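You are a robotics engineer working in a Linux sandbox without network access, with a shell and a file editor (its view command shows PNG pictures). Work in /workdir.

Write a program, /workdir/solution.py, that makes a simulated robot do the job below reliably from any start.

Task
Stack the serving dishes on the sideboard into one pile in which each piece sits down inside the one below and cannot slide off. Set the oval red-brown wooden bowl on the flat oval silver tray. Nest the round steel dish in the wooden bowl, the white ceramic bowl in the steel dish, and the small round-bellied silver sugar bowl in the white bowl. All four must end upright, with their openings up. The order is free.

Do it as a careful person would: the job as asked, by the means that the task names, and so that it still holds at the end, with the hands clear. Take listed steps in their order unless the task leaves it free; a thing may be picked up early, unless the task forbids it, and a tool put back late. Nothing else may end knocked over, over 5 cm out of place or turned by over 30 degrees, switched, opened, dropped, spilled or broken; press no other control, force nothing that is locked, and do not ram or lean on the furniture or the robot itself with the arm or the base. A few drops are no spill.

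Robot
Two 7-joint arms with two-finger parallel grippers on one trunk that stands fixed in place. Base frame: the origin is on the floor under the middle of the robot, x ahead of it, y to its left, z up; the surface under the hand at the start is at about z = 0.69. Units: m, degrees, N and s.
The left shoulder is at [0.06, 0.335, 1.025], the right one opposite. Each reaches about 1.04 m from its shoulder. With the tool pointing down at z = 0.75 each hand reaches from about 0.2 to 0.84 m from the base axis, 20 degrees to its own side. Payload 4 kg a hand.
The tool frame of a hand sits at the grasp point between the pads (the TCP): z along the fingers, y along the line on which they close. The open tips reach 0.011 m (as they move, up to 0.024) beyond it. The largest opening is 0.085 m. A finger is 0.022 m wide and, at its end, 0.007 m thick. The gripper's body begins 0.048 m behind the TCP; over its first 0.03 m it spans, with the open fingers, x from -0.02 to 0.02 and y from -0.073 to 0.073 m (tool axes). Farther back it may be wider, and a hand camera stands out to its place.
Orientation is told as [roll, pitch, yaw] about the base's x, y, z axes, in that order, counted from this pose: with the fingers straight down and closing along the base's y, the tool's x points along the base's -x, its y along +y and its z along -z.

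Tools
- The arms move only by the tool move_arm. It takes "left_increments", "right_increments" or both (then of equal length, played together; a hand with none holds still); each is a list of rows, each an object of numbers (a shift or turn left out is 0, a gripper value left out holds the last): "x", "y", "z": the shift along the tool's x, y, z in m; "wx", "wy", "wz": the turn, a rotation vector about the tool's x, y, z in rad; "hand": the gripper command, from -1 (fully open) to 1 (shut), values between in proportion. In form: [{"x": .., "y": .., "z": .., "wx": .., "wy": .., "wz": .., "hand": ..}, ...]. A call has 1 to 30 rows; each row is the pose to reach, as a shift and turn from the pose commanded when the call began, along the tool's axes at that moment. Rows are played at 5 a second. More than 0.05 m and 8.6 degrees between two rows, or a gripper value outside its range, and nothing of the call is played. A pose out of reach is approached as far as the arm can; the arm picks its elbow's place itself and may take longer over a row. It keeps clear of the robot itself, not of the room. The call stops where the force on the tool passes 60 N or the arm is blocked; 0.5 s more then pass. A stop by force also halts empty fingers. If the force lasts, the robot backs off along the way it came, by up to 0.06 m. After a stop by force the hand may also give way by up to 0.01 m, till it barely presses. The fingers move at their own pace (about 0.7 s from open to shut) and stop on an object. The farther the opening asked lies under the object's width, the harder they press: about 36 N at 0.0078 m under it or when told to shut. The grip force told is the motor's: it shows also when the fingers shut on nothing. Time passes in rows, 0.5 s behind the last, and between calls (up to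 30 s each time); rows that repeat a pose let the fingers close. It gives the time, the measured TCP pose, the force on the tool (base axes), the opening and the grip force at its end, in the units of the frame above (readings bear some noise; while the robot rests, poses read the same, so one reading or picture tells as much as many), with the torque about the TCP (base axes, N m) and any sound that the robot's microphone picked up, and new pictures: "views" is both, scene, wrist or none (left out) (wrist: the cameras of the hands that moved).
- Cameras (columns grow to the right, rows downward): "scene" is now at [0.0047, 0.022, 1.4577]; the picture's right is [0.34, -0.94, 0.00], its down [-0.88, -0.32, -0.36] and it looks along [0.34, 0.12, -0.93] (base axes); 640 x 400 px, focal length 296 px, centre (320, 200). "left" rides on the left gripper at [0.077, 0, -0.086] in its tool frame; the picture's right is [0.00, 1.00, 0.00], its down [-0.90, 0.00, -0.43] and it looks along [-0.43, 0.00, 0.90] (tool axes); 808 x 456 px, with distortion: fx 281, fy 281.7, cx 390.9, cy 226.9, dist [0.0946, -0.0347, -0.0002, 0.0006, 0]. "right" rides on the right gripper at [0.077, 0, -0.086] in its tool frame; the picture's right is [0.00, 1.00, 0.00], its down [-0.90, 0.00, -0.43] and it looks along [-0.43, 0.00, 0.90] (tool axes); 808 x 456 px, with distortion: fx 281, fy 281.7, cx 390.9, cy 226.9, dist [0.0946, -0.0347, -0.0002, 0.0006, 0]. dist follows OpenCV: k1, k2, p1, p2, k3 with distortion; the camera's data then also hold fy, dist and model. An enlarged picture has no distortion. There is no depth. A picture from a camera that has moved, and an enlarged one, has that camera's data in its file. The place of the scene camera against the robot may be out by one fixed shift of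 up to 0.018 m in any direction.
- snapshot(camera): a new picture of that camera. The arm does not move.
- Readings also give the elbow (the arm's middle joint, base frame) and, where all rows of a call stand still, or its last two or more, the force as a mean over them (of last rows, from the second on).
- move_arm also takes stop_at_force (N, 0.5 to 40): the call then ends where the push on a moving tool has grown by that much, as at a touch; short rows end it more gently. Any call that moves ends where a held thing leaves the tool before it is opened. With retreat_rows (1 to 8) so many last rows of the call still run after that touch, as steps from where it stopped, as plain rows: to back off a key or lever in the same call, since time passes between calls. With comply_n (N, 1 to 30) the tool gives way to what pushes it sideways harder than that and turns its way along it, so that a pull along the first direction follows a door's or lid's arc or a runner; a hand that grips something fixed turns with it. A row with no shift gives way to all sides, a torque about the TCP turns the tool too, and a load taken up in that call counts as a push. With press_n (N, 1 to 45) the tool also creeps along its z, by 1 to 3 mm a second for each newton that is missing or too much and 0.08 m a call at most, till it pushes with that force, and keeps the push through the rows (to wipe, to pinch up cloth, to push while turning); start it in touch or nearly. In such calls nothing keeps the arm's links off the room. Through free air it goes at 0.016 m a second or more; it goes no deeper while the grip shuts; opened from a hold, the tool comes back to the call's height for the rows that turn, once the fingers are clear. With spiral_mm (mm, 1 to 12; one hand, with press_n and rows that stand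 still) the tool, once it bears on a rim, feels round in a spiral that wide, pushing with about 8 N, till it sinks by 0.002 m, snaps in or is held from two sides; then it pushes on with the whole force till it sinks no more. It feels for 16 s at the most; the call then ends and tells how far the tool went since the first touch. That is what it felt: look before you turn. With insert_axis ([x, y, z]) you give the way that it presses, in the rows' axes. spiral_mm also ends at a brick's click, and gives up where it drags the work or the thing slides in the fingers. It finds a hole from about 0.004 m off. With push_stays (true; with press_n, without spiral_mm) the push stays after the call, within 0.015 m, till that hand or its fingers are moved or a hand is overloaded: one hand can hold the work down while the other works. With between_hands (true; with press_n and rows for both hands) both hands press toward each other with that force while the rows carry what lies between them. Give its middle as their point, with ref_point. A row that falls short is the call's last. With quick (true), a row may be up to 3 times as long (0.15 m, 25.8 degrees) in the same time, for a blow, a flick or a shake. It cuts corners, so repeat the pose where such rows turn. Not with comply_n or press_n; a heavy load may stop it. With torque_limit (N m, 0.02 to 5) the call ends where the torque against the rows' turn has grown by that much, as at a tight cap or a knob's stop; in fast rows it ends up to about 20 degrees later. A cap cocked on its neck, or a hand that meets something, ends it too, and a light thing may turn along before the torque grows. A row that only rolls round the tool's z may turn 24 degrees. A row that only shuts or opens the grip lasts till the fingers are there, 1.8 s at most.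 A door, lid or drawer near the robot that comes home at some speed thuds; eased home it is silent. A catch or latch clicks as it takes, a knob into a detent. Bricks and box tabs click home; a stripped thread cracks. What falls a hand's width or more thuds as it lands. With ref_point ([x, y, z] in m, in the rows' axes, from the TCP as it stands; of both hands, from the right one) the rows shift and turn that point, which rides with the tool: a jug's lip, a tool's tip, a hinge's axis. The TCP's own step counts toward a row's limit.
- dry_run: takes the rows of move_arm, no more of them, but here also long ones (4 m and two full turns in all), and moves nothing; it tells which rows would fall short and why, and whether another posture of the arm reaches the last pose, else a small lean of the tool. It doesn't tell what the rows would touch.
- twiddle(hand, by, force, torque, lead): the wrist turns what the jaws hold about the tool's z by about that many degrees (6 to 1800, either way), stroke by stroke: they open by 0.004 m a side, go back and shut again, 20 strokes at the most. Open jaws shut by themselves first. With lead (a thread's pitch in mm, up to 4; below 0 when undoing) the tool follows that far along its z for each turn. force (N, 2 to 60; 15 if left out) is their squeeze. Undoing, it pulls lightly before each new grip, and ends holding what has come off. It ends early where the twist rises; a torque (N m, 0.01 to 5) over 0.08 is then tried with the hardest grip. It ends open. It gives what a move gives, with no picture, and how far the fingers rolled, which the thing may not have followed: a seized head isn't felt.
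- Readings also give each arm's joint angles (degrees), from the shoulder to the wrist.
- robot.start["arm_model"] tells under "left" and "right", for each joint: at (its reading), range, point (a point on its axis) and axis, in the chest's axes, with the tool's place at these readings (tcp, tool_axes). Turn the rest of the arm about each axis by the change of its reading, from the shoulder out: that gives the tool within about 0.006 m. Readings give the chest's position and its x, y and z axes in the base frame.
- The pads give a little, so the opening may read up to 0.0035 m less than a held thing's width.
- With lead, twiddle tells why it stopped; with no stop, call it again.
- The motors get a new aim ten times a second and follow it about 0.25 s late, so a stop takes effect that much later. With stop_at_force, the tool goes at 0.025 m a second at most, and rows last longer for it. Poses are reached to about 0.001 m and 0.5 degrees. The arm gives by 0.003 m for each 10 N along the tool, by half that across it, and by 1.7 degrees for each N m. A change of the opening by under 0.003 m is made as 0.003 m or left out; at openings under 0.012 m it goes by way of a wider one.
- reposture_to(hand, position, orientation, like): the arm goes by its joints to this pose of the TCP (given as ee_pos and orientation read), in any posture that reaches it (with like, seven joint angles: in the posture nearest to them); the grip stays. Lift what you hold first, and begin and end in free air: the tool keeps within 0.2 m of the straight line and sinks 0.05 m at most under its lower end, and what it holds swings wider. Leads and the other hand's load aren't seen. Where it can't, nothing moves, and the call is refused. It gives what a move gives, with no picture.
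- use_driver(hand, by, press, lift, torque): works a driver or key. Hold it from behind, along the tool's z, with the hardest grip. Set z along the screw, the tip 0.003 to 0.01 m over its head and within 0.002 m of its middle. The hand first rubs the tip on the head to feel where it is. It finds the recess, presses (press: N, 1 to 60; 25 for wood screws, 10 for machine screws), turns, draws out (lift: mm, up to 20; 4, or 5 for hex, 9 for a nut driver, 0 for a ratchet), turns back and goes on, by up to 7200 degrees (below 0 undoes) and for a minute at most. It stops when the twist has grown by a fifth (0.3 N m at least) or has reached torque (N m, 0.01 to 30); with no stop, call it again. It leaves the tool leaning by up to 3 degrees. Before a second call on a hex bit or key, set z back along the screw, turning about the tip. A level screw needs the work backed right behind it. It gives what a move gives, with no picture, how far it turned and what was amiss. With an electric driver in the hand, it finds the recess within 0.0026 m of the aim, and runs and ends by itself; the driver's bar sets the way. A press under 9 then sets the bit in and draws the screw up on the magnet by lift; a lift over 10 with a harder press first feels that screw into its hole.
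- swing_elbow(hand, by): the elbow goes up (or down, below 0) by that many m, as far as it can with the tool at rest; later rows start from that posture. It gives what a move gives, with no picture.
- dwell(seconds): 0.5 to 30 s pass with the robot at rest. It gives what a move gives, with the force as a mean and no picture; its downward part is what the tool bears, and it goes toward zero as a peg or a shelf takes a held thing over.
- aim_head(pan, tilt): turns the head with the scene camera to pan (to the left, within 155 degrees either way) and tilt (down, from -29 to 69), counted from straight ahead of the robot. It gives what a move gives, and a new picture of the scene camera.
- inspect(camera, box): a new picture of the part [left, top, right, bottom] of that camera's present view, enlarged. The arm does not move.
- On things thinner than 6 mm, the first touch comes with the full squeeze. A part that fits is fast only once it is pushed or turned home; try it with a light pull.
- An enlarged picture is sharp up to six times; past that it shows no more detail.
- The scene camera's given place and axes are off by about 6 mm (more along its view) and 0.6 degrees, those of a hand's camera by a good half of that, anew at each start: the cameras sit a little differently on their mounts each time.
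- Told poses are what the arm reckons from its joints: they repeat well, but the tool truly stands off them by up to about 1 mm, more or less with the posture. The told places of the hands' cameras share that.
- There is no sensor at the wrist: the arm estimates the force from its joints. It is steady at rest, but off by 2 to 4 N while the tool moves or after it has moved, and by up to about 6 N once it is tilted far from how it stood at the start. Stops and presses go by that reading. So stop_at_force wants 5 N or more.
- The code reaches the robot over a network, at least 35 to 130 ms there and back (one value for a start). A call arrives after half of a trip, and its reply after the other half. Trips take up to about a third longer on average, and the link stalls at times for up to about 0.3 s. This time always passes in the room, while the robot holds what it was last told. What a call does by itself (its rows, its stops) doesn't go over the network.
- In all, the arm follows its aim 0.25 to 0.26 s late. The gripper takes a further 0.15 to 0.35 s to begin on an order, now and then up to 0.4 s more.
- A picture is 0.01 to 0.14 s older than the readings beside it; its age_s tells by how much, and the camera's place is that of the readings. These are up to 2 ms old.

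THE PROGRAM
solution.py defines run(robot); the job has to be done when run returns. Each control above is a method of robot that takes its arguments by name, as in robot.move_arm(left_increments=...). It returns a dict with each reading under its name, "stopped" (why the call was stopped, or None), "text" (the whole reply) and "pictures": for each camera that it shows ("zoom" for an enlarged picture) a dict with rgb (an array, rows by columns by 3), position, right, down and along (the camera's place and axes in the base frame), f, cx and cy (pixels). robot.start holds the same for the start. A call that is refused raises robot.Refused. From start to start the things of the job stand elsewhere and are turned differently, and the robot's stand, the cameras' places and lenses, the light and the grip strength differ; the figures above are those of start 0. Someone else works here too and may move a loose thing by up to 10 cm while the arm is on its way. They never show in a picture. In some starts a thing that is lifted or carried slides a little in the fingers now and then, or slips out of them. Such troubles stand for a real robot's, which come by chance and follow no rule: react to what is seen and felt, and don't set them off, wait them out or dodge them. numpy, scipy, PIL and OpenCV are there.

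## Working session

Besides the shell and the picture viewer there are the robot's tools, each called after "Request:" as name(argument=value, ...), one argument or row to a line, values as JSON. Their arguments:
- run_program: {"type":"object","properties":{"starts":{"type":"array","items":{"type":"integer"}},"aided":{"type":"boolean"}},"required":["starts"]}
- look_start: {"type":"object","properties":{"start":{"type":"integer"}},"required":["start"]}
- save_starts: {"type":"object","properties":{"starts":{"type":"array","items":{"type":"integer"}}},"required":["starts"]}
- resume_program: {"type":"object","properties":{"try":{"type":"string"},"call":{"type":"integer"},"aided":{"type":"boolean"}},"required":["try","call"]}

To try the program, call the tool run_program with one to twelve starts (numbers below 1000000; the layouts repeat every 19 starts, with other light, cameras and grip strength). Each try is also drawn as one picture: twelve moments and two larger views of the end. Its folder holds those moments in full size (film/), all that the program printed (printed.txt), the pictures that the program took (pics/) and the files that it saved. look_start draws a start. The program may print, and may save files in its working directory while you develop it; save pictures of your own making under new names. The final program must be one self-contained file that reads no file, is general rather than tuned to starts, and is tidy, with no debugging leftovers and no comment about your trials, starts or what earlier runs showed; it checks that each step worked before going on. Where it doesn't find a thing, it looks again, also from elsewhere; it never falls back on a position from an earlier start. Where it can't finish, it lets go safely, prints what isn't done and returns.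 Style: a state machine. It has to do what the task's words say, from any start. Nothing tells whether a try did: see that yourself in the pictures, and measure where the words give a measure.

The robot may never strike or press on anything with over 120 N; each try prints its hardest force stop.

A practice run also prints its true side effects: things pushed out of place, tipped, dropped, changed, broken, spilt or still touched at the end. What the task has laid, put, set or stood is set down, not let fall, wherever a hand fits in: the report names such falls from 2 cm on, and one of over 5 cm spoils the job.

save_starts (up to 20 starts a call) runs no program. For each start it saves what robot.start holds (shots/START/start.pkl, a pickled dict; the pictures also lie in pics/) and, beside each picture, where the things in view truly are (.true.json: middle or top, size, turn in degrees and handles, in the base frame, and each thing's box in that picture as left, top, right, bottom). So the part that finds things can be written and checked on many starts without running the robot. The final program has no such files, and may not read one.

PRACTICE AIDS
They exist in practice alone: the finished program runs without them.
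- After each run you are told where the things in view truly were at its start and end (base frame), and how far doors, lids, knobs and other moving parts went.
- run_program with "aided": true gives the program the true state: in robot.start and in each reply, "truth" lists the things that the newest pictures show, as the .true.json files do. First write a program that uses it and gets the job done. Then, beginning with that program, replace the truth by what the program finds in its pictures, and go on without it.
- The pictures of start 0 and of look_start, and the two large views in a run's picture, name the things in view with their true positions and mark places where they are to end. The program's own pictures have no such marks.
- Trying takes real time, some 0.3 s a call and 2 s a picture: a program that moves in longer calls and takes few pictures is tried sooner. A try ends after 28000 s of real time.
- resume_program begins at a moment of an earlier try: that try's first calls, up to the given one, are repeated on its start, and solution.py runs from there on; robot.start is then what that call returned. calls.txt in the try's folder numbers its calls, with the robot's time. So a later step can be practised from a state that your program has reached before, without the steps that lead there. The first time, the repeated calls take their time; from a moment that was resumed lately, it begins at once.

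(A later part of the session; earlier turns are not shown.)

View /tmp/end_hand_last.png

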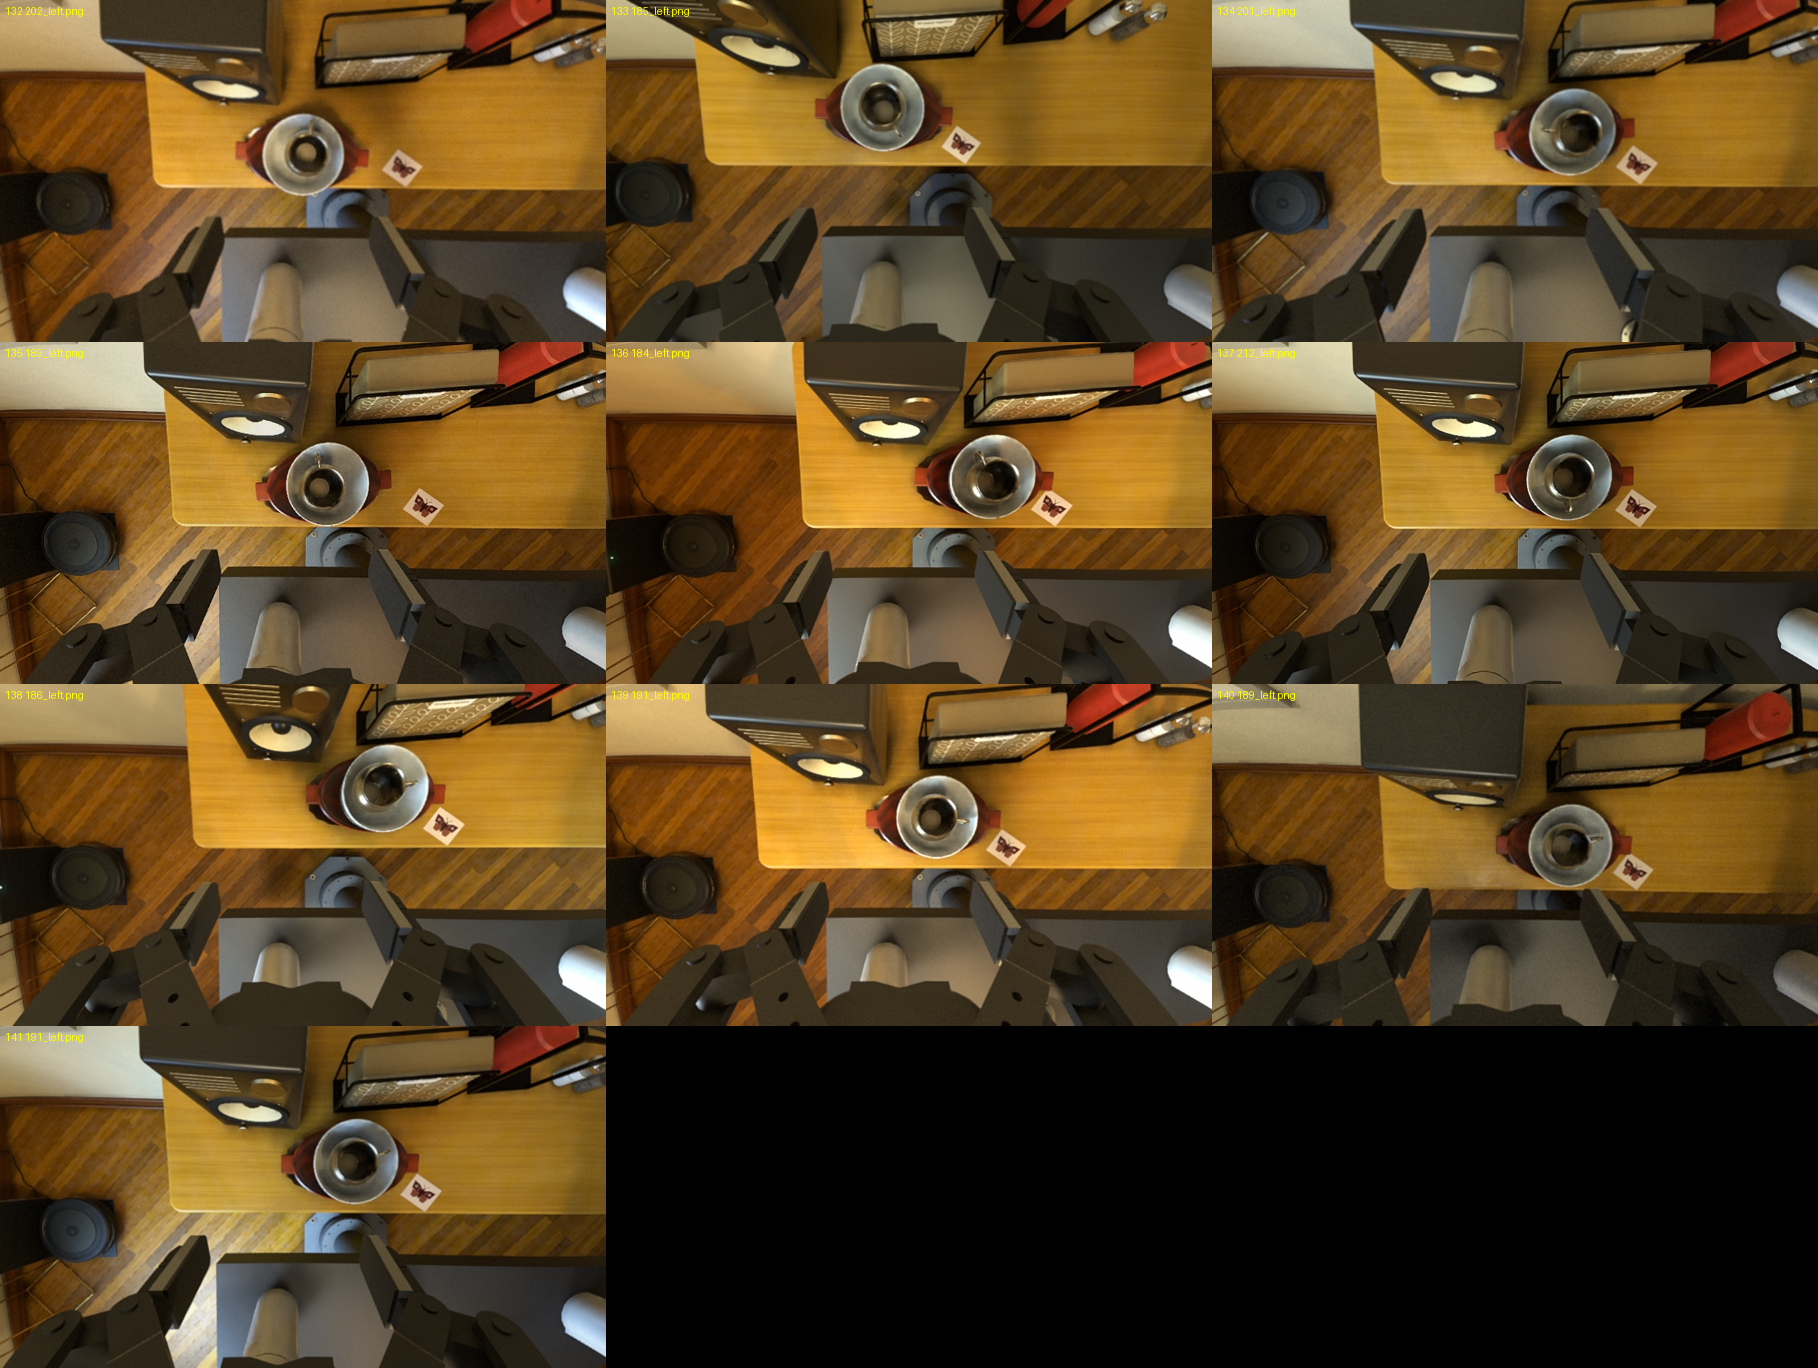

